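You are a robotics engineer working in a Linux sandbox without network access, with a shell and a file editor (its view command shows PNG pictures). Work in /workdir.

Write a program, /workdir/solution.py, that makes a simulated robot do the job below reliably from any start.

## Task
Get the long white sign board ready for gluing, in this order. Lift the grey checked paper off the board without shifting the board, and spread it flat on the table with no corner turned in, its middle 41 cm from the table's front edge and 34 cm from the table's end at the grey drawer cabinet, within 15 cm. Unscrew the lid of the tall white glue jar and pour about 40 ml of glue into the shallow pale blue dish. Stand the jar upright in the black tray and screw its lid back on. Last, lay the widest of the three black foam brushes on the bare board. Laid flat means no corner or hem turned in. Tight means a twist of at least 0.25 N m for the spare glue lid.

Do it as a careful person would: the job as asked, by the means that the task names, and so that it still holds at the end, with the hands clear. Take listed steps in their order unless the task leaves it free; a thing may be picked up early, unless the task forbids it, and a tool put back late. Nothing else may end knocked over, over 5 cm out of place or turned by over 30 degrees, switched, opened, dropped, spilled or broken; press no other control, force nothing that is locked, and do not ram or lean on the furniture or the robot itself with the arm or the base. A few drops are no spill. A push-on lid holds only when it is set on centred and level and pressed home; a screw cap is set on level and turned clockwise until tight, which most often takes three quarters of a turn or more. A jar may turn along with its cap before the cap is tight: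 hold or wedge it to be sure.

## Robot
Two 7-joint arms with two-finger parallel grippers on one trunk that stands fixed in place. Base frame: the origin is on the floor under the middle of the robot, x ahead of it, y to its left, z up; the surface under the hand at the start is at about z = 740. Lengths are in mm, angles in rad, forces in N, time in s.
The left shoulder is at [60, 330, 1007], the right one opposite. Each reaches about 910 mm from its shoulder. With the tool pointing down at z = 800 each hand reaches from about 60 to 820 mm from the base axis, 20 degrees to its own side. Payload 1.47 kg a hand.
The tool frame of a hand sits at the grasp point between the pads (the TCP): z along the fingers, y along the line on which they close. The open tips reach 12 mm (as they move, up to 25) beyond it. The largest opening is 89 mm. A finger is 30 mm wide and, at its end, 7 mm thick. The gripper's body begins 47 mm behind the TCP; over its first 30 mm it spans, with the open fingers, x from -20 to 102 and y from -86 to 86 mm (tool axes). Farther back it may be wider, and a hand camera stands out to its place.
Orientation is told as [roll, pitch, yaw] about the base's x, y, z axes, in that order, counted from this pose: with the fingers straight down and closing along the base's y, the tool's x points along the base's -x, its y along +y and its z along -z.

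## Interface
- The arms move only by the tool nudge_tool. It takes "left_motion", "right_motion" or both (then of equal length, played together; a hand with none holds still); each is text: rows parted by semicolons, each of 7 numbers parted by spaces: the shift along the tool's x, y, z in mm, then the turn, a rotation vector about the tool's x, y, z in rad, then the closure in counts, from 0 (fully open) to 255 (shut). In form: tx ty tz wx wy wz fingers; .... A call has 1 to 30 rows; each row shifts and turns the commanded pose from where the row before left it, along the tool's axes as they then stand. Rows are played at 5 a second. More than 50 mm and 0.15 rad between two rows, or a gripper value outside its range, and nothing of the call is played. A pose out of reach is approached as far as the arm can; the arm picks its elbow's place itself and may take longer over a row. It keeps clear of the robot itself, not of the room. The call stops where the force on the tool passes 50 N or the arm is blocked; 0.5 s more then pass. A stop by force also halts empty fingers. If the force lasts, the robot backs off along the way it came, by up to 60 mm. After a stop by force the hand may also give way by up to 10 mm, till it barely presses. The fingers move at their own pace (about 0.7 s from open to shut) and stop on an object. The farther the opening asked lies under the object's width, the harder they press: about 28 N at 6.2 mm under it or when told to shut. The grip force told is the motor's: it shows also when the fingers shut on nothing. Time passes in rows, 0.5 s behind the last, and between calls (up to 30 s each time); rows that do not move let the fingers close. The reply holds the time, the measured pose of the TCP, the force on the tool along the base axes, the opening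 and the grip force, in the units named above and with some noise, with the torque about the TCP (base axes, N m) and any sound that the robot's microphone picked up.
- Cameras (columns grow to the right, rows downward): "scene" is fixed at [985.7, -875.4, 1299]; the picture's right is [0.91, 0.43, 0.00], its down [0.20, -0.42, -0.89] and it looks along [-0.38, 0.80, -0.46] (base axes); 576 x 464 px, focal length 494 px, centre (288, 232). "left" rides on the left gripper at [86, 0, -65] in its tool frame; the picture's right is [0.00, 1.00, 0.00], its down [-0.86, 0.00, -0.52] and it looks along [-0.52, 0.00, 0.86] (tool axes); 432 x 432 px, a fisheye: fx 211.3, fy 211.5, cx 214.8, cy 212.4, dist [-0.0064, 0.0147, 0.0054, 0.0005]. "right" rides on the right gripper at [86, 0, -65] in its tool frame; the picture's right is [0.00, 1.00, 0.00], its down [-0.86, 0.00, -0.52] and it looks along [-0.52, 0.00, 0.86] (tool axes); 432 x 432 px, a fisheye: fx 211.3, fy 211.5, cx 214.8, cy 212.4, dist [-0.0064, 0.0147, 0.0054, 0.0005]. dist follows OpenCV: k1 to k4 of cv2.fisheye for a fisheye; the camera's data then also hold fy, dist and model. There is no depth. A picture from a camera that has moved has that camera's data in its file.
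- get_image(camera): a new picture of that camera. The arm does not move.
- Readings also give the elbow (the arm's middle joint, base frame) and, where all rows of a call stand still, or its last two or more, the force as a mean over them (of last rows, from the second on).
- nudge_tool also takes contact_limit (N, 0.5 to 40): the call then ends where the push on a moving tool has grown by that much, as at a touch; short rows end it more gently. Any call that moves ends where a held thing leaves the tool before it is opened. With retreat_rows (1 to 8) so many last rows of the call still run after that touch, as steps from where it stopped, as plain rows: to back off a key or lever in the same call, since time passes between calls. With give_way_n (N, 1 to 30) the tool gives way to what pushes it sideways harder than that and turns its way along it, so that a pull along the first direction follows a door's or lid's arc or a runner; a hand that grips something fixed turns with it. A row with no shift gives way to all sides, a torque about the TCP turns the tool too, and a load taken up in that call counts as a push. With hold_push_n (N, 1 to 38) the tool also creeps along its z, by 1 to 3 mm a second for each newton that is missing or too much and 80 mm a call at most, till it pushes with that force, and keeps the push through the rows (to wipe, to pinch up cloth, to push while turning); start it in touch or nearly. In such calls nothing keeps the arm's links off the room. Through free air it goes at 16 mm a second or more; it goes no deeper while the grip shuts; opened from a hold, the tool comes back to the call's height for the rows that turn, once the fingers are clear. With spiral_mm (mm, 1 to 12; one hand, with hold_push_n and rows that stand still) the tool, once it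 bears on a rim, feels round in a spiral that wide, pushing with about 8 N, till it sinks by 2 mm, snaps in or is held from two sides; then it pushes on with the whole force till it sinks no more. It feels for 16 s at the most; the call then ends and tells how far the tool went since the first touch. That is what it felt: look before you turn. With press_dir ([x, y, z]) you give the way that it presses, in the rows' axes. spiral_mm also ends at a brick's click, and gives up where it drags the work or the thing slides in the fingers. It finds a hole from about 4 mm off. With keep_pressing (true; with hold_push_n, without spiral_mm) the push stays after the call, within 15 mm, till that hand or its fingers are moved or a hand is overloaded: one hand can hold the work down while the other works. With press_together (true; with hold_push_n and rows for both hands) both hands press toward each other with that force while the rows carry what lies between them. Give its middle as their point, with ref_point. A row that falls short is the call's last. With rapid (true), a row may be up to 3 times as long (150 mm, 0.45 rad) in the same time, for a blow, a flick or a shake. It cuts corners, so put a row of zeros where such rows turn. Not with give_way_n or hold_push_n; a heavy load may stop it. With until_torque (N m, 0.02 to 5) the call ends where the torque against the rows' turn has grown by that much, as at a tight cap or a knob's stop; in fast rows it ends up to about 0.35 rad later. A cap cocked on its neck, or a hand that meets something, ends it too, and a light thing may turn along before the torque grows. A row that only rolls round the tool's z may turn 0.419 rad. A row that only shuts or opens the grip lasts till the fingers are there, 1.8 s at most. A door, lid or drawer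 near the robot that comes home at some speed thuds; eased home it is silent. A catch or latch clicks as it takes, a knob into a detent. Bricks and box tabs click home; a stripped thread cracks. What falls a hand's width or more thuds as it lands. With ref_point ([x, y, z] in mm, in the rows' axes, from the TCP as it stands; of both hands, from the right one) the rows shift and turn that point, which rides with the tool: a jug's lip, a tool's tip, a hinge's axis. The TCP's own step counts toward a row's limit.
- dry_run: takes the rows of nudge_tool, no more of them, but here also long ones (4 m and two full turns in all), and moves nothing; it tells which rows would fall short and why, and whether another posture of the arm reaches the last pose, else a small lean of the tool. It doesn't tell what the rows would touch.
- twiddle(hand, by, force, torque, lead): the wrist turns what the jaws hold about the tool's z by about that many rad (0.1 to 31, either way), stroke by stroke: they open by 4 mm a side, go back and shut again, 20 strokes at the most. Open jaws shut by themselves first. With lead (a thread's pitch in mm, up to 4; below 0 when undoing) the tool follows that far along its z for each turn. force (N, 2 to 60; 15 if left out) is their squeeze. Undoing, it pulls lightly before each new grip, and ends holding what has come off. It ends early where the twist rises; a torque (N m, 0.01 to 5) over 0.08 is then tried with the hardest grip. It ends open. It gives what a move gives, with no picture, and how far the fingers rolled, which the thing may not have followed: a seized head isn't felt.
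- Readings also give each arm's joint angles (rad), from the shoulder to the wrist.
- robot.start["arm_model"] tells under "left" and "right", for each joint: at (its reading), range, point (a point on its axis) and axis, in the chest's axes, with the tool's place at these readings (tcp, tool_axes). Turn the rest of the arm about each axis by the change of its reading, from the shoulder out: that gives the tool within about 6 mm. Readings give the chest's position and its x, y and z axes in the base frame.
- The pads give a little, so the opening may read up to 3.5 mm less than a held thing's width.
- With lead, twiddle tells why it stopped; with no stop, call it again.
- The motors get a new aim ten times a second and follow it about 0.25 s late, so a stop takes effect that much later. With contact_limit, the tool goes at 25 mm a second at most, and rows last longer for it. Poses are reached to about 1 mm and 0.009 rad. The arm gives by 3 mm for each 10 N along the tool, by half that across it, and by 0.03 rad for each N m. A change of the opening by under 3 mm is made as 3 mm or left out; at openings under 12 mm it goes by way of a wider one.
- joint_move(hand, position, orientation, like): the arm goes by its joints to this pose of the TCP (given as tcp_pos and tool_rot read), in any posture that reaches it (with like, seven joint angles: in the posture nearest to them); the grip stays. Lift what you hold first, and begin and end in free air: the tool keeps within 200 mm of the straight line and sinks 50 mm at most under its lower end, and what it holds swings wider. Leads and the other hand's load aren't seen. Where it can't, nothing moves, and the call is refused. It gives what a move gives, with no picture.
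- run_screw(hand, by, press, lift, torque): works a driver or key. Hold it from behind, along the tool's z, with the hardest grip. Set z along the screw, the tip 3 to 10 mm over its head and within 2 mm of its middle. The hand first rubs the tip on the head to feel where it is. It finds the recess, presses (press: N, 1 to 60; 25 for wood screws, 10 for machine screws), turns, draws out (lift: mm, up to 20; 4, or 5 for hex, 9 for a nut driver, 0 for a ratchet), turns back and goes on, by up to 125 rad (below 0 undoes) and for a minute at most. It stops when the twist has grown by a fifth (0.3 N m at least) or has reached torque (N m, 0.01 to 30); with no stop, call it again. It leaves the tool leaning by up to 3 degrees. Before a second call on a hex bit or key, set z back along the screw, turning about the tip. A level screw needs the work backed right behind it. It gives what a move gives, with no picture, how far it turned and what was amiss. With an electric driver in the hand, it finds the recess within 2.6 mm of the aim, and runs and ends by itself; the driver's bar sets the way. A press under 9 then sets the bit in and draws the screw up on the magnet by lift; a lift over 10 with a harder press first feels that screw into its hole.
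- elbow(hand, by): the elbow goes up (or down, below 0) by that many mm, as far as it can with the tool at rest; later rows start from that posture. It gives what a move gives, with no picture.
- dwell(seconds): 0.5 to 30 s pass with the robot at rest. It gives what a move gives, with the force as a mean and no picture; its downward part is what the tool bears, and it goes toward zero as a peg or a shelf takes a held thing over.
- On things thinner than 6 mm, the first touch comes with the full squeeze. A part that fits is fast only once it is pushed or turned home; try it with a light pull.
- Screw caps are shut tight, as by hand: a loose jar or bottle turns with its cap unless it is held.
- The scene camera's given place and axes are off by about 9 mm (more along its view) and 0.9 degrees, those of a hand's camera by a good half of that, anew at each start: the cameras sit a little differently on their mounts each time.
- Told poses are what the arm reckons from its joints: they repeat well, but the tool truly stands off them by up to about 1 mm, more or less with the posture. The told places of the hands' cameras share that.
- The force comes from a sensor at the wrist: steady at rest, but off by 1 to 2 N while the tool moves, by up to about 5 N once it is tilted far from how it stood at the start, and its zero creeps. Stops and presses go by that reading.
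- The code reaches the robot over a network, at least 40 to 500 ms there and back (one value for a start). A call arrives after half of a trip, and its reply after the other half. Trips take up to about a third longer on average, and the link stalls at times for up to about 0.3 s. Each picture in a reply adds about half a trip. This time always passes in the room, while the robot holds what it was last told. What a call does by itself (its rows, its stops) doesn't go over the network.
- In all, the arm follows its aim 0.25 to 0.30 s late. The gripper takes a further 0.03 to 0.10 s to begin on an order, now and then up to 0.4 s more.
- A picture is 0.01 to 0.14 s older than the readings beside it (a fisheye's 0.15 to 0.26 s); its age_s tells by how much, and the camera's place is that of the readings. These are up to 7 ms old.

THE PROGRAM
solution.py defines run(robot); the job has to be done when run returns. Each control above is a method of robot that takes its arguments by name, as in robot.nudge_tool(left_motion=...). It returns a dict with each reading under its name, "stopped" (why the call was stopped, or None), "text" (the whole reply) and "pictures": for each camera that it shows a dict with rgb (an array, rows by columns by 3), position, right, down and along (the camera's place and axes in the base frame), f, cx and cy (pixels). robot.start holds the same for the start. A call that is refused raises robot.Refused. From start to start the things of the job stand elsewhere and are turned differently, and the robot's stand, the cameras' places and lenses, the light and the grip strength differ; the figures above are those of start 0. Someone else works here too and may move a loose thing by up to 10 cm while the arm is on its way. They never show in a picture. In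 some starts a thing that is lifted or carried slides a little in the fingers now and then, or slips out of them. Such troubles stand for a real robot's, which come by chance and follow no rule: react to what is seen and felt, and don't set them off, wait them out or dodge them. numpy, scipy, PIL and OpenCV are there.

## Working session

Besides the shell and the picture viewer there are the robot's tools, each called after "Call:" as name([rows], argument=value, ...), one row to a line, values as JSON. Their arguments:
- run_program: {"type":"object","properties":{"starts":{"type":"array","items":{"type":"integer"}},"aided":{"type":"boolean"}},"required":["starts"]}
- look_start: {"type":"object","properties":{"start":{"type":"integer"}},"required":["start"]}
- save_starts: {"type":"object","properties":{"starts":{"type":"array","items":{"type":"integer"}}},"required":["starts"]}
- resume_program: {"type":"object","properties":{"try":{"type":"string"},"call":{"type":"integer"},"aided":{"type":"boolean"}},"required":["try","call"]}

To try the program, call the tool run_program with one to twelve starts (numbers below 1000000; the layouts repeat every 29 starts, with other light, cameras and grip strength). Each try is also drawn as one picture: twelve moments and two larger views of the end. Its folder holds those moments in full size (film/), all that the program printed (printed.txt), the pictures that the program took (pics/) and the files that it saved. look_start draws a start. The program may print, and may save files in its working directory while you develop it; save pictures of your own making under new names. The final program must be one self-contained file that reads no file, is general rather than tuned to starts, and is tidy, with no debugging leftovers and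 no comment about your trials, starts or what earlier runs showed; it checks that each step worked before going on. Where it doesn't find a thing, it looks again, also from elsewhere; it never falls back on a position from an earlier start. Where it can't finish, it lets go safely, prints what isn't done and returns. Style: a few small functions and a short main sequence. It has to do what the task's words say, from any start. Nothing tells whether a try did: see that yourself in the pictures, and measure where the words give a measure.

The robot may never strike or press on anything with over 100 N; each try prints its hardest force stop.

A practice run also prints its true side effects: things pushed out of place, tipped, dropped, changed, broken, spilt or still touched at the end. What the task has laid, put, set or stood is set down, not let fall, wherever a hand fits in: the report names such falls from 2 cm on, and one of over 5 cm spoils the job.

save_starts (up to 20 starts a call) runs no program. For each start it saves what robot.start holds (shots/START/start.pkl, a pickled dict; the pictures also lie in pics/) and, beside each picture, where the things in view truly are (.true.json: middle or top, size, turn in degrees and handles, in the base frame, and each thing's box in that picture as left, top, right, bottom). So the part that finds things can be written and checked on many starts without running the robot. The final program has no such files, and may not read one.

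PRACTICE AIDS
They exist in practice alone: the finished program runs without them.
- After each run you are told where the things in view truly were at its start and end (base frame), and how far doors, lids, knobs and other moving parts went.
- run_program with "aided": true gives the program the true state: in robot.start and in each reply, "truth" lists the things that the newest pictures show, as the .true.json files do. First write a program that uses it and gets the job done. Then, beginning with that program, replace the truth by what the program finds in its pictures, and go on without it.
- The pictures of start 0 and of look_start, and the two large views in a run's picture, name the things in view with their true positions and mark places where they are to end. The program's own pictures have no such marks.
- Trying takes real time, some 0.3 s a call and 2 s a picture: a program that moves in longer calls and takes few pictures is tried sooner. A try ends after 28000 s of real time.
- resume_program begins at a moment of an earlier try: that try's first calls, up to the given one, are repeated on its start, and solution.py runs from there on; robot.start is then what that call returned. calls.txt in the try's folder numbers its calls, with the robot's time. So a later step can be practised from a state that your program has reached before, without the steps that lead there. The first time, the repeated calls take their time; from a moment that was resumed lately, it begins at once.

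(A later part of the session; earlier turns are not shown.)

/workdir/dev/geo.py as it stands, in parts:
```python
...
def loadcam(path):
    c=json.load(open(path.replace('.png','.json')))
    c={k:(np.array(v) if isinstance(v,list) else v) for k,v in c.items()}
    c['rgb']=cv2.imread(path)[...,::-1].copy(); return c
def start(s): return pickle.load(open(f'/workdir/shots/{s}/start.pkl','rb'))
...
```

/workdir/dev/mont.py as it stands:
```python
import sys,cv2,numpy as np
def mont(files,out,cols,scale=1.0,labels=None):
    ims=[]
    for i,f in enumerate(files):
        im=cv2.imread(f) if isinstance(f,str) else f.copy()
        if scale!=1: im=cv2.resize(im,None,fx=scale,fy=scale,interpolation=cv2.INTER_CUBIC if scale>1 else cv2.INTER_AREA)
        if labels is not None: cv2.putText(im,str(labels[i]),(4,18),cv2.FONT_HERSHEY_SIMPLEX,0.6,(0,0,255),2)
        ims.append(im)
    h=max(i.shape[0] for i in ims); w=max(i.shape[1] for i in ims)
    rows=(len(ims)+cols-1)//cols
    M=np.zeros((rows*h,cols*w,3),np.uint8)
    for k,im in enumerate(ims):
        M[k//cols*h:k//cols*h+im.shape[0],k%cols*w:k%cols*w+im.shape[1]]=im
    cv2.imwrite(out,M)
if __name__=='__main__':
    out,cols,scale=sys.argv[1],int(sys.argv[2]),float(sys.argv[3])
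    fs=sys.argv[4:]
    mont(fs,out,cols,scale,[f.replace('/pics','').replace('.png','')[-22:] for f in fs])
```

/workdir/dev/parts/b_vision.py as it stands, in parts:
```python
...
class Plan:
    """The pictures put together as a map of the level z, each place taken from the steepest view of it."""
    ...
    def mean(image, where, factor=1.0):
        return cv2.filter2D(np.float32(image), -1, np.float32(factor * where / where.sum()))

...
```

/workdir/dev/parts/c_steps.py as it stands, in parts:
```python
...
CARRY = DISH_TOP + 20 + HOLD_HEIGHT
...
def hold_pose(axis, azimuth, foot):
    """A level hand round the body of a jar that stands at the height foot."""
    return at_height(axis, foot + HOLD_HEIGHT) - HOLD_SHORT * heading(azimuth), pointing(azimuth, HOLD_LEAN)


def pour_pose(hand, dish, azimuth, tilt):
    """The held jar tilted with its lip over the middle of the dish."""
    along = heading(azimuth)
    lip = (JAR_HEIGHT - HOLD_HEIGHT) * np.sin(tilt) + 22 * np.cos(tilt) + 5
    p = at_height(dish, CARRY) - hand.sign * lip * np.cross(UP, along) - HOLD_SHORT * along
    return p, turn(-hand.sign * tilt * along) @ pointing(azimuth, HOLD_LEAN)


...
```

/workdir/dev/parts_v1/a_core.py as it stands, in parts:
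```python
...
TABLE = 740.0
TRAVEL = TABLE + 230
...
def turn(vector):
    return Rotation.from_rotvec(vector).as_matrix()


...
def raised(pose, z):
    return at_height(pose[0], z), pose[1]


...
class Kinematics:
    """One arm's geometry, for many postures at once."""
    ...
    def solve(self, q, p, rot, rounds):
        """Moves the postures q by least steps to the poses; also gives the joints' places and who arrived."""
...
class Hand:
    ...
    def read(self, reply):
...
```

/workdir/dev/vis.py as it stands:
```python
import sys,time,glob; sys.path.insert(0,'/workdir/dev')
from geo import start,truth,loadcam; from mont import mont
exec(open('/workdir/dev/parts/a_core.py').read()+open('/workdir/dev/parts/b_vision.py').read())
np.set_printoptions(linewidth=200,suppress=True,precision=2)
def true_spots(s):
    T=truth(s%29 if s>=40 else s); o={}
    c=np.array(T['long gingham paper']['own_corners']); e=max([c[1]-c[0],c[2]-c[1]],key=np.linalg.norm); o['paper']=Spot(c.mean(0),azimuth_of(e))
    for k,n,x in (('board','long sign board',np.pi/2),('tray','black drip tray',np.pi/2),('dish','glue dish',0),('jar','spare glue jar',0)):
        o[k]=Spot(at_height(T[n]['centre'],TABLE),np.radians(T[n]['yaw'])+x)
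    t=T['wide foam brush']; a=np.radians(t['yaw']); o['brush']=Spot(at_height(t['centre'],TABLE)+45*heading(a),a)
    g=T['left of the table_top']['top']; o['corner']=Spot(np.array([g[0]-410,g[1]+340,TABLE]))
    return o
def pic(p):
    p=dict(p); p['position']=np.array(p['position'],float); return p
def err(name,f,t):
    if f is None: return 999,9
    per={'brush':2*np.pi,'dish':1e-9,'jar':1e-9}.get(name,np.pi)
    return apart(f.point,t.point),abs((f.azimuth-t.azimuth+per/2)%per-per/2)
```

Call:
run_program(starts=[101,102,103], aided=true)

```text
start 101: the program crashed; ended at 205 s after 108 calls; force stops 0; side effects: spare glue jar is still touched; spare glue jar/cap is still touched; picture: runs/022_start101/film.png
truly, at the start (base frame, mm): long gingham paper middle [790.0, -66.0, 745.0], its own corners [[634.0, -33.0, 745.0], [676.0, -177.0, 745.0], [945.0, -98.0, 745.0], [903.0, 45.0, 745.0]], 100% lying open; left of the table top [635.0, 220.0, 740.0], turned -90.0 degrees; spare glue jar middle [374.0, 28.0, 788.0], turned -53.0 degrees; glue dish middle [480.0, -10.0, 757.0], turned -90.0 degrees; black drip tray top [270.0, -202.0, 743.0], turned -5.0 degrees; wide foam brush middle [259.0, -554.0, 746.0], turned 44.0 degrees; long sign board middle [872.0, -37.0, 742.0], turned -70.0 degrees; spare glue lid middle [374.0, 28.0, 832.0], turned -53.0 degrees; black drip tray middle [270.0, -203.0, 748.0], turned -5.0 degrees
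truly, at the end (base frame, mm): long gingham paper middle [634.0, 227.0, 750.0], its own corners [[496.0, 286.0, 761.0], [494.0, 169.0, 755.0], [771.0, 152.0, 740.0], [772.0, 302.0, 740.0]], 96% lying open; left of the table top [635.0, 220.0, 740.0], turned -90.0 degrees; spare glue jar middle [374.0, 28.0, 788.0], turned -53.0 degrees; glue dish middle [480.0, -10.0, 757.0], turned -90.0 degrees; black drip tray top [270.0, -202.0, 743.0], turned -5.0 degrees; wide foam brush middle [259.0, -554.0, 746.0], turned 44.0 degrees; long sign board middle [872.0, -37.0, 742.0], turned -70.0 degrees; spare glue lid middle [299.0, -600.0, 1032.0], turned -26.0 degrees; black drip tray middle [270.0, -203.0, 748.0], turned -5.0 degrees; wide foam brush head middle [316.0, -499.0, 747.0]
  30.5 survey [225. 560. 740.] {'paper': ([790.0, -66.0], 0.29), 'board': ([872.0, -37.0], np.float64(0.35)), 'tray': ([270.0, -203.0], np.float64(1.48)), 'dish': ([480.0, -10.0], np.float64(-1.57)), 'jar': ([374.0, 28.0], np.float64(-0.93)), 'brush': ([294.0, -521.0], 0.77)}
  36.1 glance paper right [789.5  -65.75] 0.29
  40.6 glance paper right [789.5  -65.75] 0.29
  54.2 paper lifted right 1.6
  74.0 TROUBLE move_paper the right hand fell short
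  77.0 TROUBLE move_paper the right hand fell short
  80.0 TROUBLE move_paper the right hand fell short
  89.3 glance paper left [631.25 211.5 ] 0.05
  93.0 glance paper left [631.25 211.5 ] 0.05
 106.1 paper lifted left 1.6
 121.9 glance paper left [633.25 227.25] -0.06
 121.9 hold plan left 0.67 -1.3 [-0.7  -0.68  1.04  2.87  2.18  1.54 -2.31] [374.  28. 740.]
 131.4 glance jar right [374.  28.] -0.93
 135.4 glance jar right [374.  28.] -0.93
 135.4 calibrated [0. 0. 0.] [374.  28. 740.]
 154.7 jar held 55.3 [371.4  38.  799.4] [ 0.52  0.41 -0.22  2.7   2.15  1.44 -3.06] [ 0.15 -0.4  -0.95]
 158.7 glance jar right [374.  28.] -0.93
 170.2 lid grip 50.0 [ 0.1  -0.02 -0.25] [373.5  27.9 850.5]
 172.6 pull 50.0 [ 0.49  0.06 -3.73] 851.9
 177.8 pull 50.8 [ 0.35  0.17 -3.81] 852.4
 182.8 pull 49.7 [ 0.53 -0.15 -4.42] 853.2
 187.8 pull 50.8 [ 0.03 -0.14 -3.56] 853.2
 192.8 pull 50.0 [ 0.99 -0.51 -4.62] 853.7
 197.8 pull 50.8 [-0.06 -0.28 -0.09] 856.0
 201.4 lid off 50.8
Traceback (most recent call last):
  File "solution.py", line 1069, in run
    pour(bench, holder)
    ~~~~^^^^^^^^^^^^^^^
  File "solution.py", line 933, in pour
    dish = bring_jar(bench, holder, "dish", pour_options)
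  File "solution.py", line 923, in bring_jar
    carry_jar(holder, *choose(options(bench, holder, point), bench.things(jar=False), 2 * JAR_RADIUS, from_here=True)[1][:2])
                       ~~~~~~^^^^^^^^^^^^^^^^^^^^^^^^^^^^^^^^^^^^^^^^^^^^^^^^^^^^^^^^^^^^^^^^^^^^^^^^^^^^^^^^^^^^^^^^
  File "solution.py", line 174, in choose
    raise Trouble("no arm has a clear way there")
<run_path>.Trouble: no arm has a clear way there

start 102: the program ran to its end; ended at 476 s after 235 calls; force stops 0; side effects: none; picture: runs/022_start102/film.png
truly, at the start (base frame, mm): long gingham paper middle [767.0, -139.0, 745.0], its own corners [[640.0, -44.0, 745.0], [617.0, -192.0, 745.0], [894.0, -235.0, 745.0], [917.0, -87.0, 745.0]], 100% lying open; left of the table top [635.0, 170.0, 740.0], turned -90.0 degrees; spare glue jar middle [289.0, -228.0, 788.0], turned 18.0 degrees; glue dish middle [480.0, -60.0, 757.0], turned -90.0 degrees; black drip tray top [327.0, -12.0, 743.0], turned 92.0 degrees; wide foam brush middle [381.0, -340.0, 746.0], turned 54.0 degrees; long sign board middle [854.0, -148.0, 742.0], turned -95.0 degrees; spare glue lid middle [289.0, -228.0, 832.0], turned 18.0 degrees; wide foam brush head middle [427.0, -276.0, 747.0]; black drip tray middle [328.0, -12.0, 748.0], turned 92.0 degrees; house-shaped wooden box middle [643.0, -439.0, 758.0], turned -130.0 degrees; red house plaque middle [639.0, -443.0, 749.0], turned -130.0 degrees
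truly, at the end (base frame, mm): long gingham paper middle [630.0, 153.0, 748.0], its own corners [[487.0, 212.0, 747.0], [491.0, 85.0, 743.0], [771.0, 82.0, 740.0], [766.0, 232.0, 740.0]], 98% lying open; left of the table top [635.0, 170.0, 740.0], turned -90.0 degrees; spare glue jar middle [328.0, -13.0, 792.0], turned 17.0 degrees; glue dish middle [480.0, -60.0, 757.0], turned -90.0 degrees; black drip tray top [327.0, -13.0, 743.0], turned 92.0 degrees; wide foam brush middle [695.0, -133.0, 751.0], turned -5.0 degrees; long sign board middle [854.0, -148.0, 742.0], turned -95.0 degrees
54.2 puddle 63 0.0 [481.26 -59.64 764.76] 0.76 132
 257.3 puddle 66 1.58 [481.32 -58.53 763.8 ] 0.7 135
 260.4 puddle 69 25.2 [481.11 -61.13 765.93] 0.79 138
 264.5 puddle 69 29.4 [481.25 -61.3  766.29] 0.76 140
 271.7 puddle 75.55 41.49 [481.98 -59.67 764.39] 0.82 143
 277.5 puddle 45 40.53 [481.24 -61.36 766.51] 0.74 146
   weigh 282.9 [-0.24  0.41 -1.06] [ 0.1  -0.05  0.12]
   weigh 285.6 [-0.27  0.53 -1.07] [ 0.08 -0.04  0.1 ]
 297.1 glance tray right [328. -12.] 3.18
 302.7 stood [ 0.35 -0.54  1.4 ] [-1.41 -0.73  2.17  2.84  2.7   1.78 -2.68]
 320.2 lid set [ 0.3  0.3 12.9] [ 0.16 -0.08  0.35] 49.7
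      true spare glue lid [330.0, -14.0, 848.0] 34.0 0 [840.0, 855.0]
      true spare glue jar [328.0, -13.0, 792.0] 17.0 0 [744.0, 840.0]
 323.6 screw [ 0.1  0.1 12.9] [-0.11 -0.12 -0.32] [ 0.04 -0.06  0.01] 49.7 None
   call 177 nudge_tool MOVED spare glue lid [328. -15. 848.] -> [328. -13. 839.] tilt 0 in hand [ 2. -1. 18.] -> [-0. -0. 27.]
 330.5 screw [ 0.2  0.1 12.8] [ 0.89 -0.02 -0.32] [0.03 0.19 0.03] 49.7 None
 337.4 screw [ 0.5  0.3 12.7] [ 1.19 -0.12 -0.32] [0.05 0.08 0.05] 49.7 None
 343.9 screw [ 1.1  1.1 15.7] [ 0.29 -1.02  5.98] [ 0.03 -0.05  0.05] 0.0 None
 351.2 screw [ 0.4  1.1 15.1] [0.79 0.08 3.98] [ 0.01 -0.05  0.02] 0.0 None
 359.1 screw [ 0.8  1.2 14.9] [ 0.59 -0.02  3.48] [ 0.04 -0.05  0.04] 0.0 None
 366.2 screw [ 1.2  1.  14.9] [-0.01 -0.52  4.68] [ 0.01 -0.05  0.04] 0.0 None
 373.3 screw [ 1.   0.9 14.8] [ 0.69 -0.02  3.58] [ 0.   -0.03  0.03] 0.0 None
 380.6 screw [ 0.5  1.  14.7] [ 0.49 -0.42  4.18] [ 0.03 -0.03  0.05] 0.0 None
 388.0 screw [ 0.6  0.9 14.6] [-1.21  0.08  3.98] [ 0.04 -0.01  0.03] 0.0 None
 395.9 screw [ 1.3  0.8 14.5] [ 0.99 -0.02  3.68] [-0.01 -0.05  0.03] 0.0 None
 403.6 screw [ 0.9  1.1 14.3] [0.29 0.18 3.68] [ 0.03 -0.04  0.04] 0.0 None
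 409.0 moment [-0.03  0.02  0.  ] [ 0.09 -0.05  0.08]
 411.3 moment [0.02 0.04 0.  ] [ 0.09 -0.05  0.08]
 413.7 moment [-0.02  0.    0.02] [ 0.09 -0.05  0.08]
      true spare glue lid [328.0, -13.0, 836.0] -4.0 0 [828.0, 843.0]
      true spare glue jar [328.0, -13.0, 792.0] 17.0 0 [744.0, 840.0]
 436.3 glance board right [ 854. -148.] -0.09
 440.7 glance brush right [ 409.01 -301.02] 0.95
 445.8 brush plan right [ 394.42 -321.32  767.  ] [ 0.  0. -1.] [ 717.52 -136.06  772.  ] [ 0.  0. -1.]
 445.8 glance brush right [ 409.01 -301.02] 0.95
 453.3 brush grip 10.0 [-0.52 -0.08 -0.1 ]
 464.8 brush down 10.0 [ 0.18  0.16 -0.7 ]
 473.4 glance brush right [ 742.81 -137.29] -0.09

start 103: the program crashed; ended at 58 s after 45 calls; force stops 0; side effects: none; picture: runs/022_start103/film.png
truly, at the start (base frame, mm): long gingham paper middle [853.0, 40.0, 745.0], its own corners [[937.0, 175.0, 745.0], [787.0, 184.0, 745.0], [769.0, -95.0, 745.0], [919.0, -104.0, 745.0]], 100% lying open; left of the table top [635.0, 170.0, 740.0], turned -90.0 degrees; spare glue jar middle [289.0, -322.0, 788.0], turned -108.0 degrees; glue dish middle [480.0, -60.0, 757.0], turned -90.0 degrees; black drip tray top [286.0, -149.0, 743.0], turned 102.0 degrees; wide foam brush middle [465.0, -290.0, 746.0], turned -163.0 degrees; long sign board middle [852.0, -47.0, 742.0], turned 180.0 degrees; spare glue lid middle [289.0, -322.0, 832.0], turned -108.0 degrees; wide foam brush head middle [390.0, -313.0, 747.0]; black drip tray middle [287.0, -149.0, 748.0], turned 102.0 degrees; house-shaped wooden box middle [643.0, -439.0, 758.0], turned -130.0 degrees; red house plaque middle [639.0, -443.0, 749.0], turned -130.0 degrees
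truly, at the end (base frame, mm): long gingham paper middle [853.0, 40.0, 745.0], its own corners [[937.0, 175.0, 745.0], [787.0, 184.0, 745.0], [769.0, -95.0, 745.0], [919.0, -104.0, 745.0]], 100% lying open; left of the table top [635.0, 170.0, 740.0], turned -90.0 degrees; spare glue jar middle [289.0, -322.0, 788.0], turned -108.0 degrees; glue dish middle [480.0, -60.0, 757.0], turned -90.0 degrees; black drip tray top [286.0, -149.0, 743.0], turned 102.0 degrees; wide foam brush middle [465.0, -290.0, 746.0], turned -163.0 degrees; long sign board middle [852.0, -47.0, 742.0], turned 180.0 degrees; narrow foam brush middle [863.0, 221.0, 746.0], turned -4.0 degrees; medium foam brush middle [868.0, 270.0, 746.0], turned 2.0 degrees; narrow foam brush head middle [938.0, 216.0, 747.0]; spare glue lid middle [289.0, -322.0, 832.0], turned -108.0 degrees; rinsing cup middle [1025.0, 155.0, 786.0], turned -90.0 degrees; medium foam brush head middle [942.0, 273.0, 747.0]; pine shelf block middle [762.0, 425.0, 749.0], turned -94.0 degrees; wide foam brush head middle [390.0, -313.0, 747.0]; blue rag middle [589.0, 416.0, 743.0], its own corners [[507.0, 486.0, 743.0], [519.0, 339.0, 743.0], [665.0, 347.0, 746.0], [654.0, 494.0, 743.0]], 100% lying open
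  32.4 survey [225. 510. 740.] {'paper': ([853.0, 40.0], -1.64), 'board': ([852.0, -47.0], np.float64(4.71)), 'tray': ([287.0, -149.0], np.float64(3.35)), 'dish': ([480.0, -60.0], np.float64(-1.57)), 'jar': ([289.0, -322.0], np.float64(-1.88)), 'brush': ([419.0, -304.0], -2.84)}
  39.3 glance paper left [853.  40.] -1.64
  41.4 TROUBLE move_paper it found no way there; nothing moved
  44.8 glance paper left [853.  40.] -1.64
  47.5 TROUBLE move_paper it found no way there; nothing moved
  50.9 glance paper left [853.  40.] -1.64
  52.9 TROUBLE move_paper it found no way there; nothing moved
  55.5 glance paper left [853.  40.] -1.64
  57.6 TROUBLE move_paper it found no way there; nothing moved
Traceback (most recent call last):
  File "solution.py", line 254, in travel
    self.read(self.robot.joint_move(hand=self.side, position=p.tolist(), orientation=orientation.tolist(),
              ~~~~~~~~~~~~~~~~~~~~~^^^^^^^^^^^^^^^^^^^^^^^^^^^^^^^^^^^^^^^^^^^^^^^^^^^^^^^^^^^^^^^^^^^^^^^
  File "solution.py", line 1089, in call
    reply = f(**kw); s.n += 1; s.now = reply.get('time_s', s.now)
Refused: it found no way there; nothing moved

During handling of the above exception, another exception occurred:

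Traceback (most recent call last):
  File "solution.py", line 1066, in run
    insist(bench, move_paper)
    ~~~~~~^^^^^^^^^^^^^^^^^^^
  File "solution.py", line 644, in insist
    return step(bench, *arguments)
  File "solution.py", line 676, in move_paper
    hand, (_, take, lift, over, lay) = bench.go(options, bench.things(), PINCH)
                                       ~~~~~~~~^^^^^^^^^^^^^^^^^^^^^^^^^^^^^^^^
  File "solution.py", line 602, in go
    hand.travel(path[0], posture)
    ~~~~~~~~~~~^^^^^^^^^^^^^^^^^^
  File "solution.py", line 257, in travel
    raise Trouble(str(refusal))
<run_path>.Trouble: it found no way there; nothing moved
```

```bash
cd /workdir; head -c 3300 runs/022_start102/printed.txt; echo; sed -n 28,52p runs/022_start101/calls.txt | tr '\n' ';'; echo; sed -n 24,34p runs/022_start103/calls.txt | tr '\n' ';'
```

```text
  27.5 survey [225. 510. 740.] {'paper': ([767.0, -140.0], -0.15), 'board': ([854.0, -148.0], np.float64(-0.09)), 'tray': ([328.0, -12.0], np.float64(3.18)), 'dish': ([480.0, -60.0], np.float64(-1.57)), 'jar': ([289.0, -228.0], np.float64(0.31)), 'brush': ([409.0, -301.0], 0.95)}
  34.2 glance paper right [ 767.  -139.5] -0.15
  38.0 glance paper right [ 767.  -139.5] -0.15
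  60.6 paper lifted right 0.0
  60.6 TROUBLE move_paper the paper did not come along
  64.1 glance paper right [ 771.  -116.5] -0.15
  68.7 glance paper right [ 771.  -116.5] -0.15
  81.5 paper lifted right 1.6
 106.6 glance paper left [628.75 152.75] -0.01
 106.6 hold plan left 0.65 -1.3 [-0.52 -0.45  1.34  2.61  2.53  1.07 -2.41] [ 354.   -115.42  740.  ]
 122.9 glance jar right [ 289. -228.] 0.31
 126.0 glance jar right [ 289. -228.] 0.31
 126.0 calibrated [0. 0. 0.] [ 289. -228.  740.]
 145.7 glance jar right [ 353. -114.] 0.31
 148.7 glance jar right [ 353. -114.] 0.31
 148.7 calibrated [0. 0. 0.] [ 353. -114.  740.]
 167.4 jar held 55.6 [ 350.3 -104.2  799.6] [-1.32 -0.79  2.25  2.57  2.89  1.51 -2.56] [ 0.03  0.35 -0.11]
 171.2 glance jar right [ 353. -114.] 0.3
 180.3 lid grip 50.5 [ 0.14 -0.02 -0.29] [ 353.3 -113.8  850.3]
 182.7 pull 50.5 [-1.25 -0.8  -4.32] 852.2
 187.7 pull 50.5 [-1.78 -1.13 -3.62] 852.4
 192.6 pull 50.5 [-1.73 -0.43 -5.5 ] 852.5
 197.6 pull 50.0 [-2.51  0.68 -2.8 ] 852.6
 202.5 pull 50.8 [-1.82 -0.24 -4.92] 853.4
 207.5 pull 49.7 [-2.53  0.08 -0.55] 855.0
 211.0 lid off 49.7
 221.4 glance dish right [480. -60.] -1.57
   weigh 224.8 [-0.35  0.38 -1.4 ] [ 0.09 -0.06  0.12]
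   weigh 227.5 [-0.36  0.38 -1.4 ] [ 0.07 -0.06  0.11]
 232.6 puddle 42 0.0 [481.51 -59.28 764.28] 0.87 111
 236.0 puddle 45 0.0 [480.96 -61.73 766.76] 0.76 114
 239.1 puddle 48 0.0 [481.5  -58.97 764.07] 0.82 117
 242.1 puddle 51 0.0 [481.37 -59.79 765.02] 0.71 120
 245.1 puddle 54 0.0 [481.22 -60.77 765.87] 0.78 123
 248.2 puddle 57 0.0 [481.4  -60.38 765.53] 0.81 126
 251.2 puddle 60 0.0 [481.13 -60.48 765.33] 0.78 129
 254.2 puddle 63 0.0 [481.26 -59.64 764.76] 0.76 132
 257.3 puddle 66 1.58 [481.32 -58.53 763.8 ] 0.7 135
 260.4 puddle 69 25.2 [481.11 -61.13 765.93] 0.79 138
 264.5 puddle 69 29.4 [481.25 -61.3  766.29] 0.76 140
 271.7 puddle 75.55 41.49 [481.98 -59.67 764.39] 0.82 143
 277.5 puddle 45 40.53 [481.24 -61.36 766.51] 0.74 146
   weigh 282.9 [-0.24  0.41 -1.06] [ 0.1  -0.05  0.12]
   weigh 285.6 [-0.27  0.53 -1.07] [ 0.08 -0.04  0.1 ]
 297.1 glance tray right [328. -12.] 3.18
 302.7 stood [ 0.35 -0.54  1.4 ] [-1.41 -0.73  2.17  2.84  2.7   1.78 -2.68]
 320.2 lid set [ 0.3  0.3 12.9] [ 0.16 -0.08  0.35] 49.7
      true spare glue lid [330.0, -14.0, 848.0] 34.0 0 [840.0, 855.0]
      true spare glue jar [328.0, -13.0, 792.0] 17.0 0 [744.0, 840.0]
 323.6 screw [ 0.1  0.1 12.9] [-0.11 -0.12 -0.32] [ 0.04 -0.06  0.01] 49.7 None
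   call 177 nudge_tool MOVED spare glue lid [328. -15. 848.] -> [328. -13. 839.] tilt 0 in hand [ 2. -1. 18.] -> [-0. -0. 27.]
 330.5 screw [ 0.2  0.1 12.8] [ 0.89 -0.02 -0.32] [0.03 0.19 0.03] 49.7 None
 337.4 screw [ 0.5  0.3 12.7] [ 1.19 -0.12 -0.32] [0.05 0.08 0.05] 49.7 None
 343.9 screw [ 1.1  1.1 15.7] [ 0.29 -1.02  5.98] [ 0.03 -0.05  0.05] 0.0 None
 351.2 screw [ 0.4  1.1 15.1] [0.79 0.08 3.98] [ 0.01 -0.05  0.02] 0.0 None
 359.1 s
28 38.9 s joint_move;29 40.6 s nudge_tool;30 40.9 s get_image;31 42.7 s nudge_tool;32 44.5 s nudge_tool;33 50.1 s nudge_tool;34 53.2 s nudge_tool;35 54.2 s nudge_tool;36 54.4 s get_image;37 60.5 s nudge_tool;38 62.2 s nudge_tool;39 66.8 s nudge_tool;40 69.6 s nudge_tool;41 70.6 s nudge_tool;42 72.0 s nudge_tool;43 73.0 s nudge_tool;44 74.0 s nudge_tool;45 75.0 s nudge_tool;46 76.0 s nudge_tool;47 77.0 s nudge_tool;48 78.0 s nudge_tool;49 79.0 s nudge_tool;50 80.0 s nudge_tool;51 81.0 s nudge_tool;52 82.2 s nudge_tool;
24 32.7 s get_image;25 35.1 s joint_move;26 38.1 s joint_move;27 39.3 s nudge_tool;28 39.6 s get_image;29 41.4 s nudge_tool;30 43.7 s joint_move;31 44.8 s nudge_tool;32 45.1 s get_image;33 47.5 s nudge_tool;34 49.0 s joint_move;
```

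View /workdir/runs/022_start101/film.png

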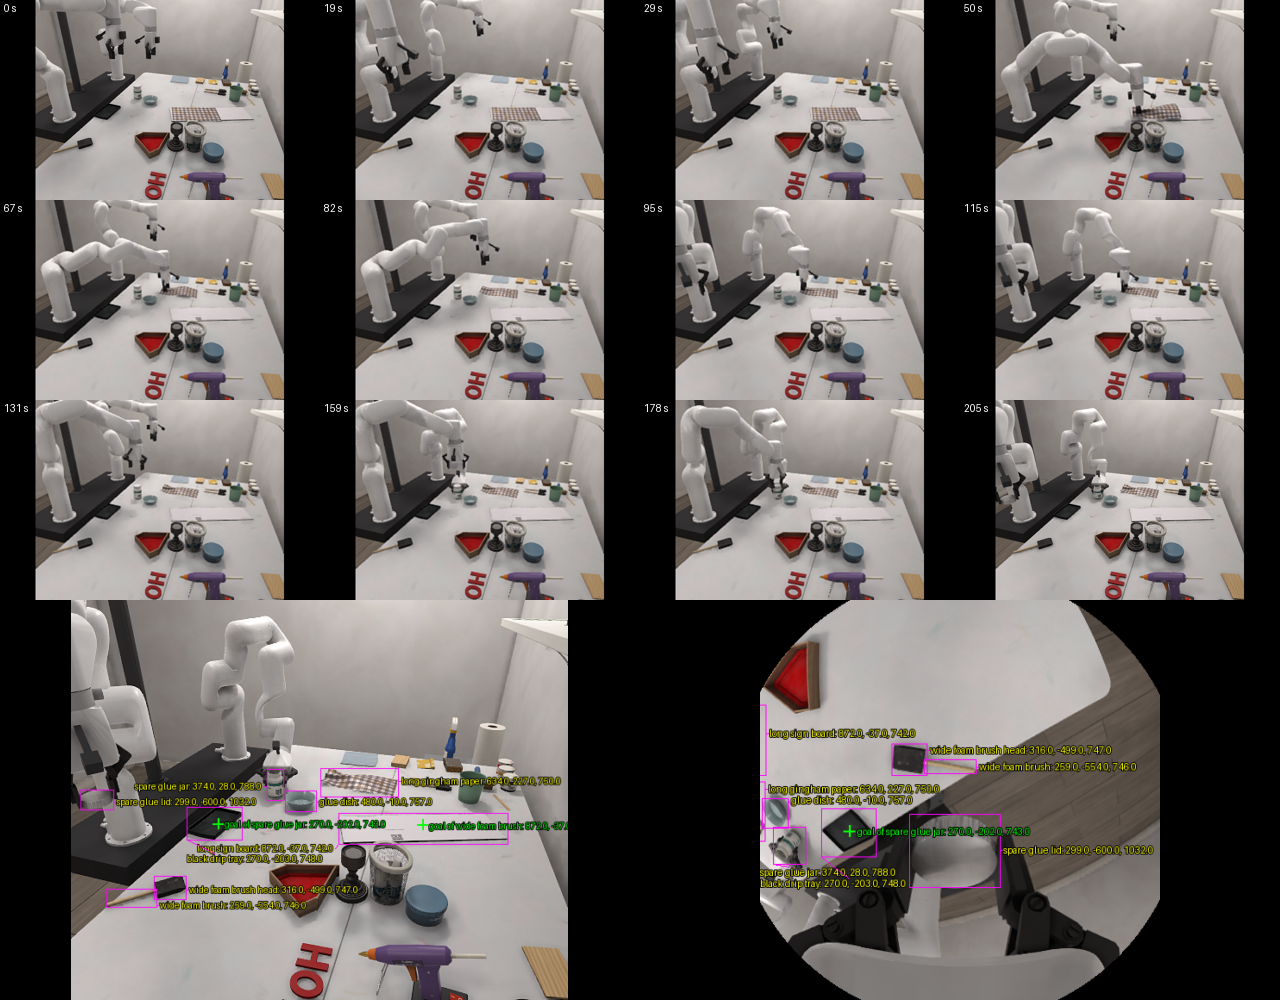

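```bash
cd /workdir; cat > dev/k4.py <<'E'
from vis import *
exec(open('/workdir/dev/parts/c_steps.py').read())
S=start(14); print(S['arm_model']['left']['range']); print(np.array(S['arm_model']['left']['point']))
arm=Kinematics(S,'left')
class H: sign=1
def trace(q,path,label):
    q=np.array([q],float); p0,r0=path[0]
    q,j,ok=arm.solve(q,p0[None],r0[None],30); print(label,'start',q[0],ok)
    for (pa,ra),(pb,rb) in zip(path,path[1:]):
        sw=Rotation.from_matrix(rb@ra.T).as_rotvec()
        for t in np.linspace(0,1,21)[1:]:
            q,j,ok=arm.solve(q,(pa+(pb-pa)*t)[None],(turn(sw*t)@ra)[None],4)
        print('   ',pb,q[0],ok,'elbow',j[0,3],'wrist',j[0,5])
take=hold_pose(np.array([374,28,740.]),-1.3,TABLE); dish=np.array([480,-10,740.])
trace([-0.7,-0.68,1.04,2.87,2.18,1.54,-2.31],[raised(take,TRAVEL),take],'plan')
for az in (-0.9,-1.3,-1.7):
    trace([0.52,0.41,-0.22,2.7,2.15,1.44,-3.06],[take,raised(take,CARRY),pour_pose(H,dish,az,0),pour_pose(H,dish,az,1.8)],'real %.1f'%az)
E
python3 dev/k4.py
```

```text
[[-3.05433, 3.05433], [-2.02458, 2.05949], [-3.05433, 3.05433], [-0.05236, 3.15905], [-3.05433, 3.05433], [-1.65806, 3.10669], [-3.05433, 3.05433]]
[[ 60.  330.    0. ]
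 [ 60.  330.    0. ]
 [ -0.7 378.2 282.6]
 [ 39.9 347.9 296.4]
 [319.7 138.7 331.5]
 [319.7 138.7 331.5]
 [380.7  93.  234.6]]
plan start [-0.7  -0.68  1.04  2.87  2.18  1.54 -2.31] [ True]
    [371.33  37.64 799.  ] [-1.77 -0.71  2.21  2.75  2.41  1.82 -2.79] [ True] elbow [ 144.02  128.47 1209.15] wrist [284.3  252.82 912.25]
real -0.9 start [ 0.53  0.41 -0.23  2.7   2.15  1.45 -3.05] [ True]
    [371.33  37.64 852.  ] [ 0.55  0.17 -0.24  2.77  2.12  1.32 -2.94] [ True] elbow [ 151.45  288.31 1287.04] wrist [295.08 255.24 968.35]
    [452.63 -18.95 852.  ] [ 0.7   0.27 -0.08  2.59  2.83  1.13 -3.03] [ True] elbow [ 160.1   250.69 1275.73] wrist [303.31 156.02 969.43]
    [445.56 -24.57 852.  ] [ 0.41  0.45  0.07  2.56  2.54  1.48 -1.3 ] [ True] elbow [ 219.44  257.36 1247.48] wrist [322.7  192.77 918.16]
real -1.3 start [ 0.53  0.41 -0.23  2.7   2.15  1.45 -3.05] [ True]
    [371.33  37.64 852.  ] [ 0.55  0.17 -0.24  2.77  2.12  1.32 -2.94] [ True] elbow [ 151.45  288.31 1287.04] wrist [295.08 255.24 968.35]
    [451.31  -7.59 852.  ] [ 0.58  0.35 -0.21  2.48  2.16  1.26 -2.83] [ True] elbow [ 189.42  257.81 1265.  ] wrist [367.05 208.19 966.21]
    [442.6 -10.  852. ] [ 0.36  0.55 -0.09  2.36  1.96  1.57 -1.11] [ True] elbow [ 245.63  265.06 1230.29] wrist [399.77 236.49 916.1 ]
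real -1.7 start [ 0.53  0.41 -0.23  2.7   2.15  1.45 -3.05] [ True]
    [371.33  37.64 852.  ] [ 0.55  0.17 -0.24  2.77  2.12  1.32 -2.94] [ True] elbow [ 151.45  288.31 1287.04] wrist [295.08 255.24 968.35]
    [454.51   3.4  852.  ] [ 0.49  0.52 -0.28  2.2   1.66  1.48 -2.69] [ True] elbow [ 232.98  253.85 1236.81] wrist [451.28 236.9  962.31]
    [445.55   4.56 852.  ] [ 0.38  0.72 -0.22  2.02  1.56  1.78 -0.94] [ True] elbow [ 279.75  254.35 1192.82] wrist [490.78 251.61 912.2 ]
```

```bash
cd /workdir; for d in runs/022_* runs/018_* runs/015_*; do echo $d $(stat -c %y $d/pics/000_left.png | cut -c12-19) $(ls -t $d/pics | head -1 | xargs -I{} stat -c %y $d/pics/{} | cut -c12-19) $(stat -c %y $d/calls.txt | cut -c12-19) $(stat -c %y $d/film.png | cut -c12-19) $(tail -1 $d/calls.txt); done; sed -n 26,40p runs/022_start102/calls.txt | tr '\n' ';'; ls runs/022_start102/pics | grep png | tr '\n' ' '; nproc; ps aux | head -20
```

```text
runs/022_start101 00:00:00 00:00:00 00:00:00 00:00:00 108 205.4 s joint_move
runs/022_start102 00:00:00 00:00:00 00:00:00 00:00:00 235 476.1 s joint_move
runs/022_start103 00:00:00 00:00:00 00:00:00 00:00:00 41 57.6 s nudge_tool
runs/018_start0 00:00:00 00:00:00 00:00:00 00:00:00 202 372.7 s joint_move
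runs/018_start21 00:00:00 00:00:00 00:00:00 00:00:00 213 347.7 s joint_move
runs/015_start0 00:00:00 00:00:00 00:00:00 00:00:00 26 46.3 s get_image
runs/015_start2 00:00:00 00:00:00 00:00:00 00:00:00 26 37.6 s get_image
runs/015_start4 00:00:00 00:00:00 00:00:00 00:00:00 26 40.8 s get_image
runs/015_start8 00:00:00 00:00:00 00:00:00 00:00:00 26 40.6 s get_image
26 34.2 s joint_move;27 34.5 s get_image;28 36.5 s joint_move;29 38.0 s nudge_tool;30 38.2 s get_image;31 40.0 s nudge_tool;32 41.6 s nudge_tool;33 55.8 s nudge_tool;34 59.5 s nudge_tool;35 60.6 s nudge_tool;36 60.8 s get_image;37 62.5 s nudge_tool;38 64.1 s joint_move;39 64.3 s get_image;40 66.4 s joint_move;000_left.png 000_right.png 000_scene.png 002_right.png 005_right.png 007_left.png 010_left.png 012_right.png 014_right.png 017_right.png 019_right.png 021_left.png 024_left.png 026_left.png 028_left.png 032_right.png 036_right.png 044_right.png 048_right.png 052_right.png 060_right.png 074_left.png 079_right.png 082_right.png 093_right.png 095_right.png 102_left.png 105_left.png 108_right.png 125_left.png 126_right.png 132_right.png 133_left.png 139_right.png 142_right.png 145_right.png 148_right.png 152_right.png 155_right.png 158_right.png 161_right.png 164_right.png 168_right.png 170_right.png 173_right.png 177_right.png 181_left.png 188_right.png 192_left.png 197_left.png 199_right.png 203_left.png 204_right.png 208_left.png 244_left.png 253_right.png 256_right.png 260_right.png 262_right.png 267_right.png 274_right.png 2
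USER       PID %CPU %MEM    VSZ   RSS TTY      STAT START   TIME COMMAND
root         1  0.2  0.3  65528 13096 ?        S<Ll 05:57   0:28 /process_api --firecracker-init --addr 0.0.0.0:2024 --max-ws-buffer-size 32768 --block-local-connections --log-vsock-port 5002 --control-vsock-port 5001 --listen-vsock-port 2024 --tcp-readiness-only --auth-required
root         2  0.0  0.0      0     0 ?        S    05:57   0:00 [kthreadd]
root         3  0.0  0.0      0     0 ?        S    05:57   0:00 [pool_workqueue_release]
root         4  0.0  0.0      0     0 ?        I<   05:57   0:00 [kworker/R-rcu_gp]
root         5  0.0  0.0      0     0 ?        I<   05:57   0:00 [kworker/R-sync_wq]
root         6  0.0  0.0      0     0 ?        I<   05:57   0:00 [kworker/R-kvfree_rcu_reclaim]
root         7  0.0  0.0      0     0 ?        I<   05:57   0:00 [kworker/R-slub_flushwq]
root         8  0.0  0.0      0     0 ?        I<   05:57   0:00 [kworker/R-netns]
root        10  0.0  0.0      0     0 ?        I<   05:57   0:00 [kworker/0:0H-kblockd]
root        13  0.0  0.0      0     0 ?        I<   05:57   0:00 [kworker/R-mm_percpu_wq]
root        14  0.0  0.0      0     0 ?        S    05:57   0:00 [ksoftirqd/0]
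root        15  0.0  0.0      0     0 ?        I    05:57   0:00 [rcu_preempt]
root        16  0.0  0.0      0     0 ?        S    05:57   0:00 [rcu_exp_par_gp_kthread_worker/0]
root        17  0.0  0.0      0     0 ?        S    05:57   0:00 [rcu_exp_gp_kthread_worker]
root        18  0.0  0.0      0     0 ?        S    05:57   0:00 [migration/0]
root        19  0.0  0.0      0     0 ?        I<   05:57   0:00 [kworker/R-vmap_drain]
root        20  0.0  0.0      0     0 ?        I<   05:57   0:00 [kworker/R-vmap_drain_helpers]
root        21  0.0  0.0      0     0 ?        S    05:57   0:00 [cpuhp/0]
root        22  0.0  0.0      0     0 ?        S    05:57   0:00 [cpuhp/1]
```

```bash
cd /workdir; P=runs/022_start102/pics; python3 dev/mont.py v/a.png 4 0.9 $P/036_right.png $P/044_right.png $P/048_right.png $P/060_right.png $P/074_left.png $P/132_right.png $P/139_right.png $P/168_right.png $P/177_right.png $P/199_right.png $P/203_left.png $P/204_right.png
```

```text
(no output)
```

View /workdir/v/a.png

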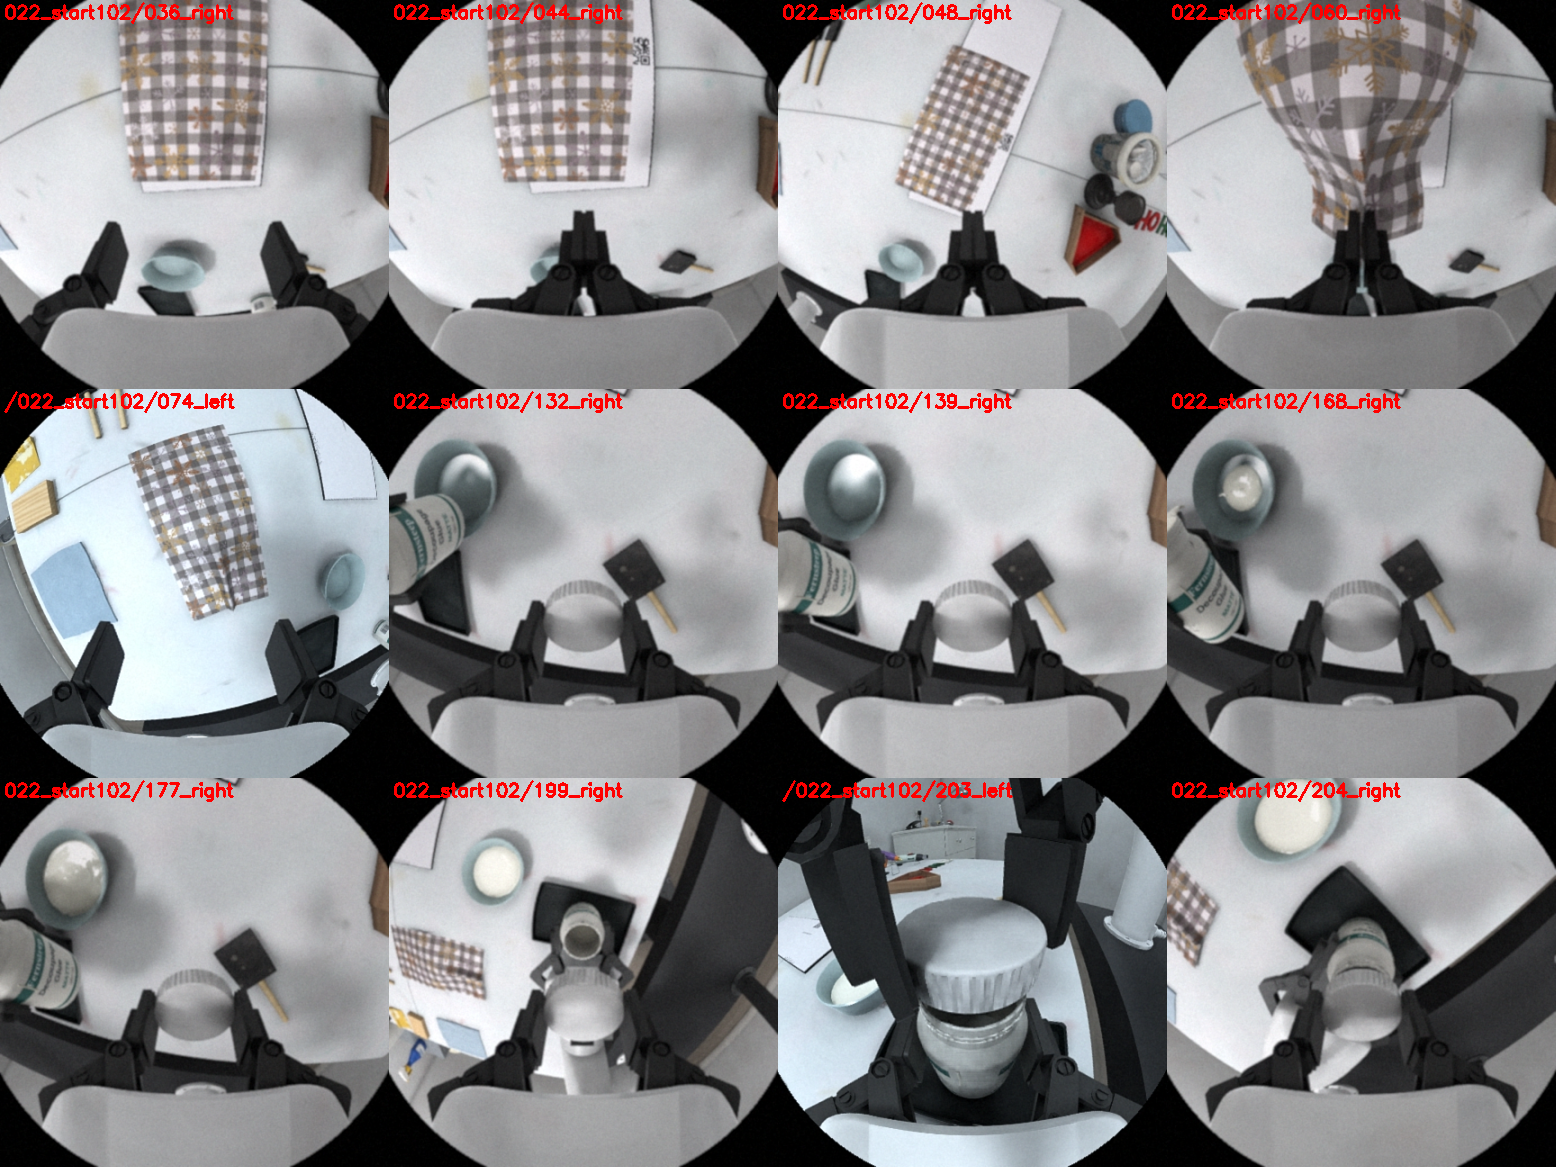

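```bash
cd /workdir; cat > dev/sv.py <<'E'
from vis import *
def survey(d,second=False):
    fs=sorted(f for f in glob.glob(d+'/pics/*.png') if '000_' not in f)
    if '022_' in d: fs=fs[int(second):12:2]
    return [loadcam(f) for f in fs[:6]]
def show(plan): return (plan.rgb[::-1,::-1,::-1].clip(0,1.2)*210*plan.known[::-1,::-1,None]).astype(np.uint8).copy()
RUNS=['runs/017_start0','runs/018_start21','runs/022_start101','runs/022_start102','runs/022_start103']
def layout(d): return int(d.split('start')[1])%29
if __name__=='__main__':
    for d in RUNS[2:]:
        print([ (round(a['rgb'][30:240,50:-50].mean()),round(b['rgb'][30:240,50:-50].mean())) for a,b in zip(survey(d),survey(d,True))])
    mont([show(Plan(survey(d),None,TABLE,3.0)) for d in RUNS[1:]],'v/a.png',2,1.2,RUNS[1:])
E
python3 dev/sv.py
```

```text
[(159, 156), (107, 112), (159, 176), (176, 167), (152, 161), (172, 169)]
[(153, 166), (150, 137), (154, 160), (173, 168), (182, 189), (190, 169)]
[(164, 179), (123, 137), (168, 162), (188, 178), (167, 155), (194, 186)]
```

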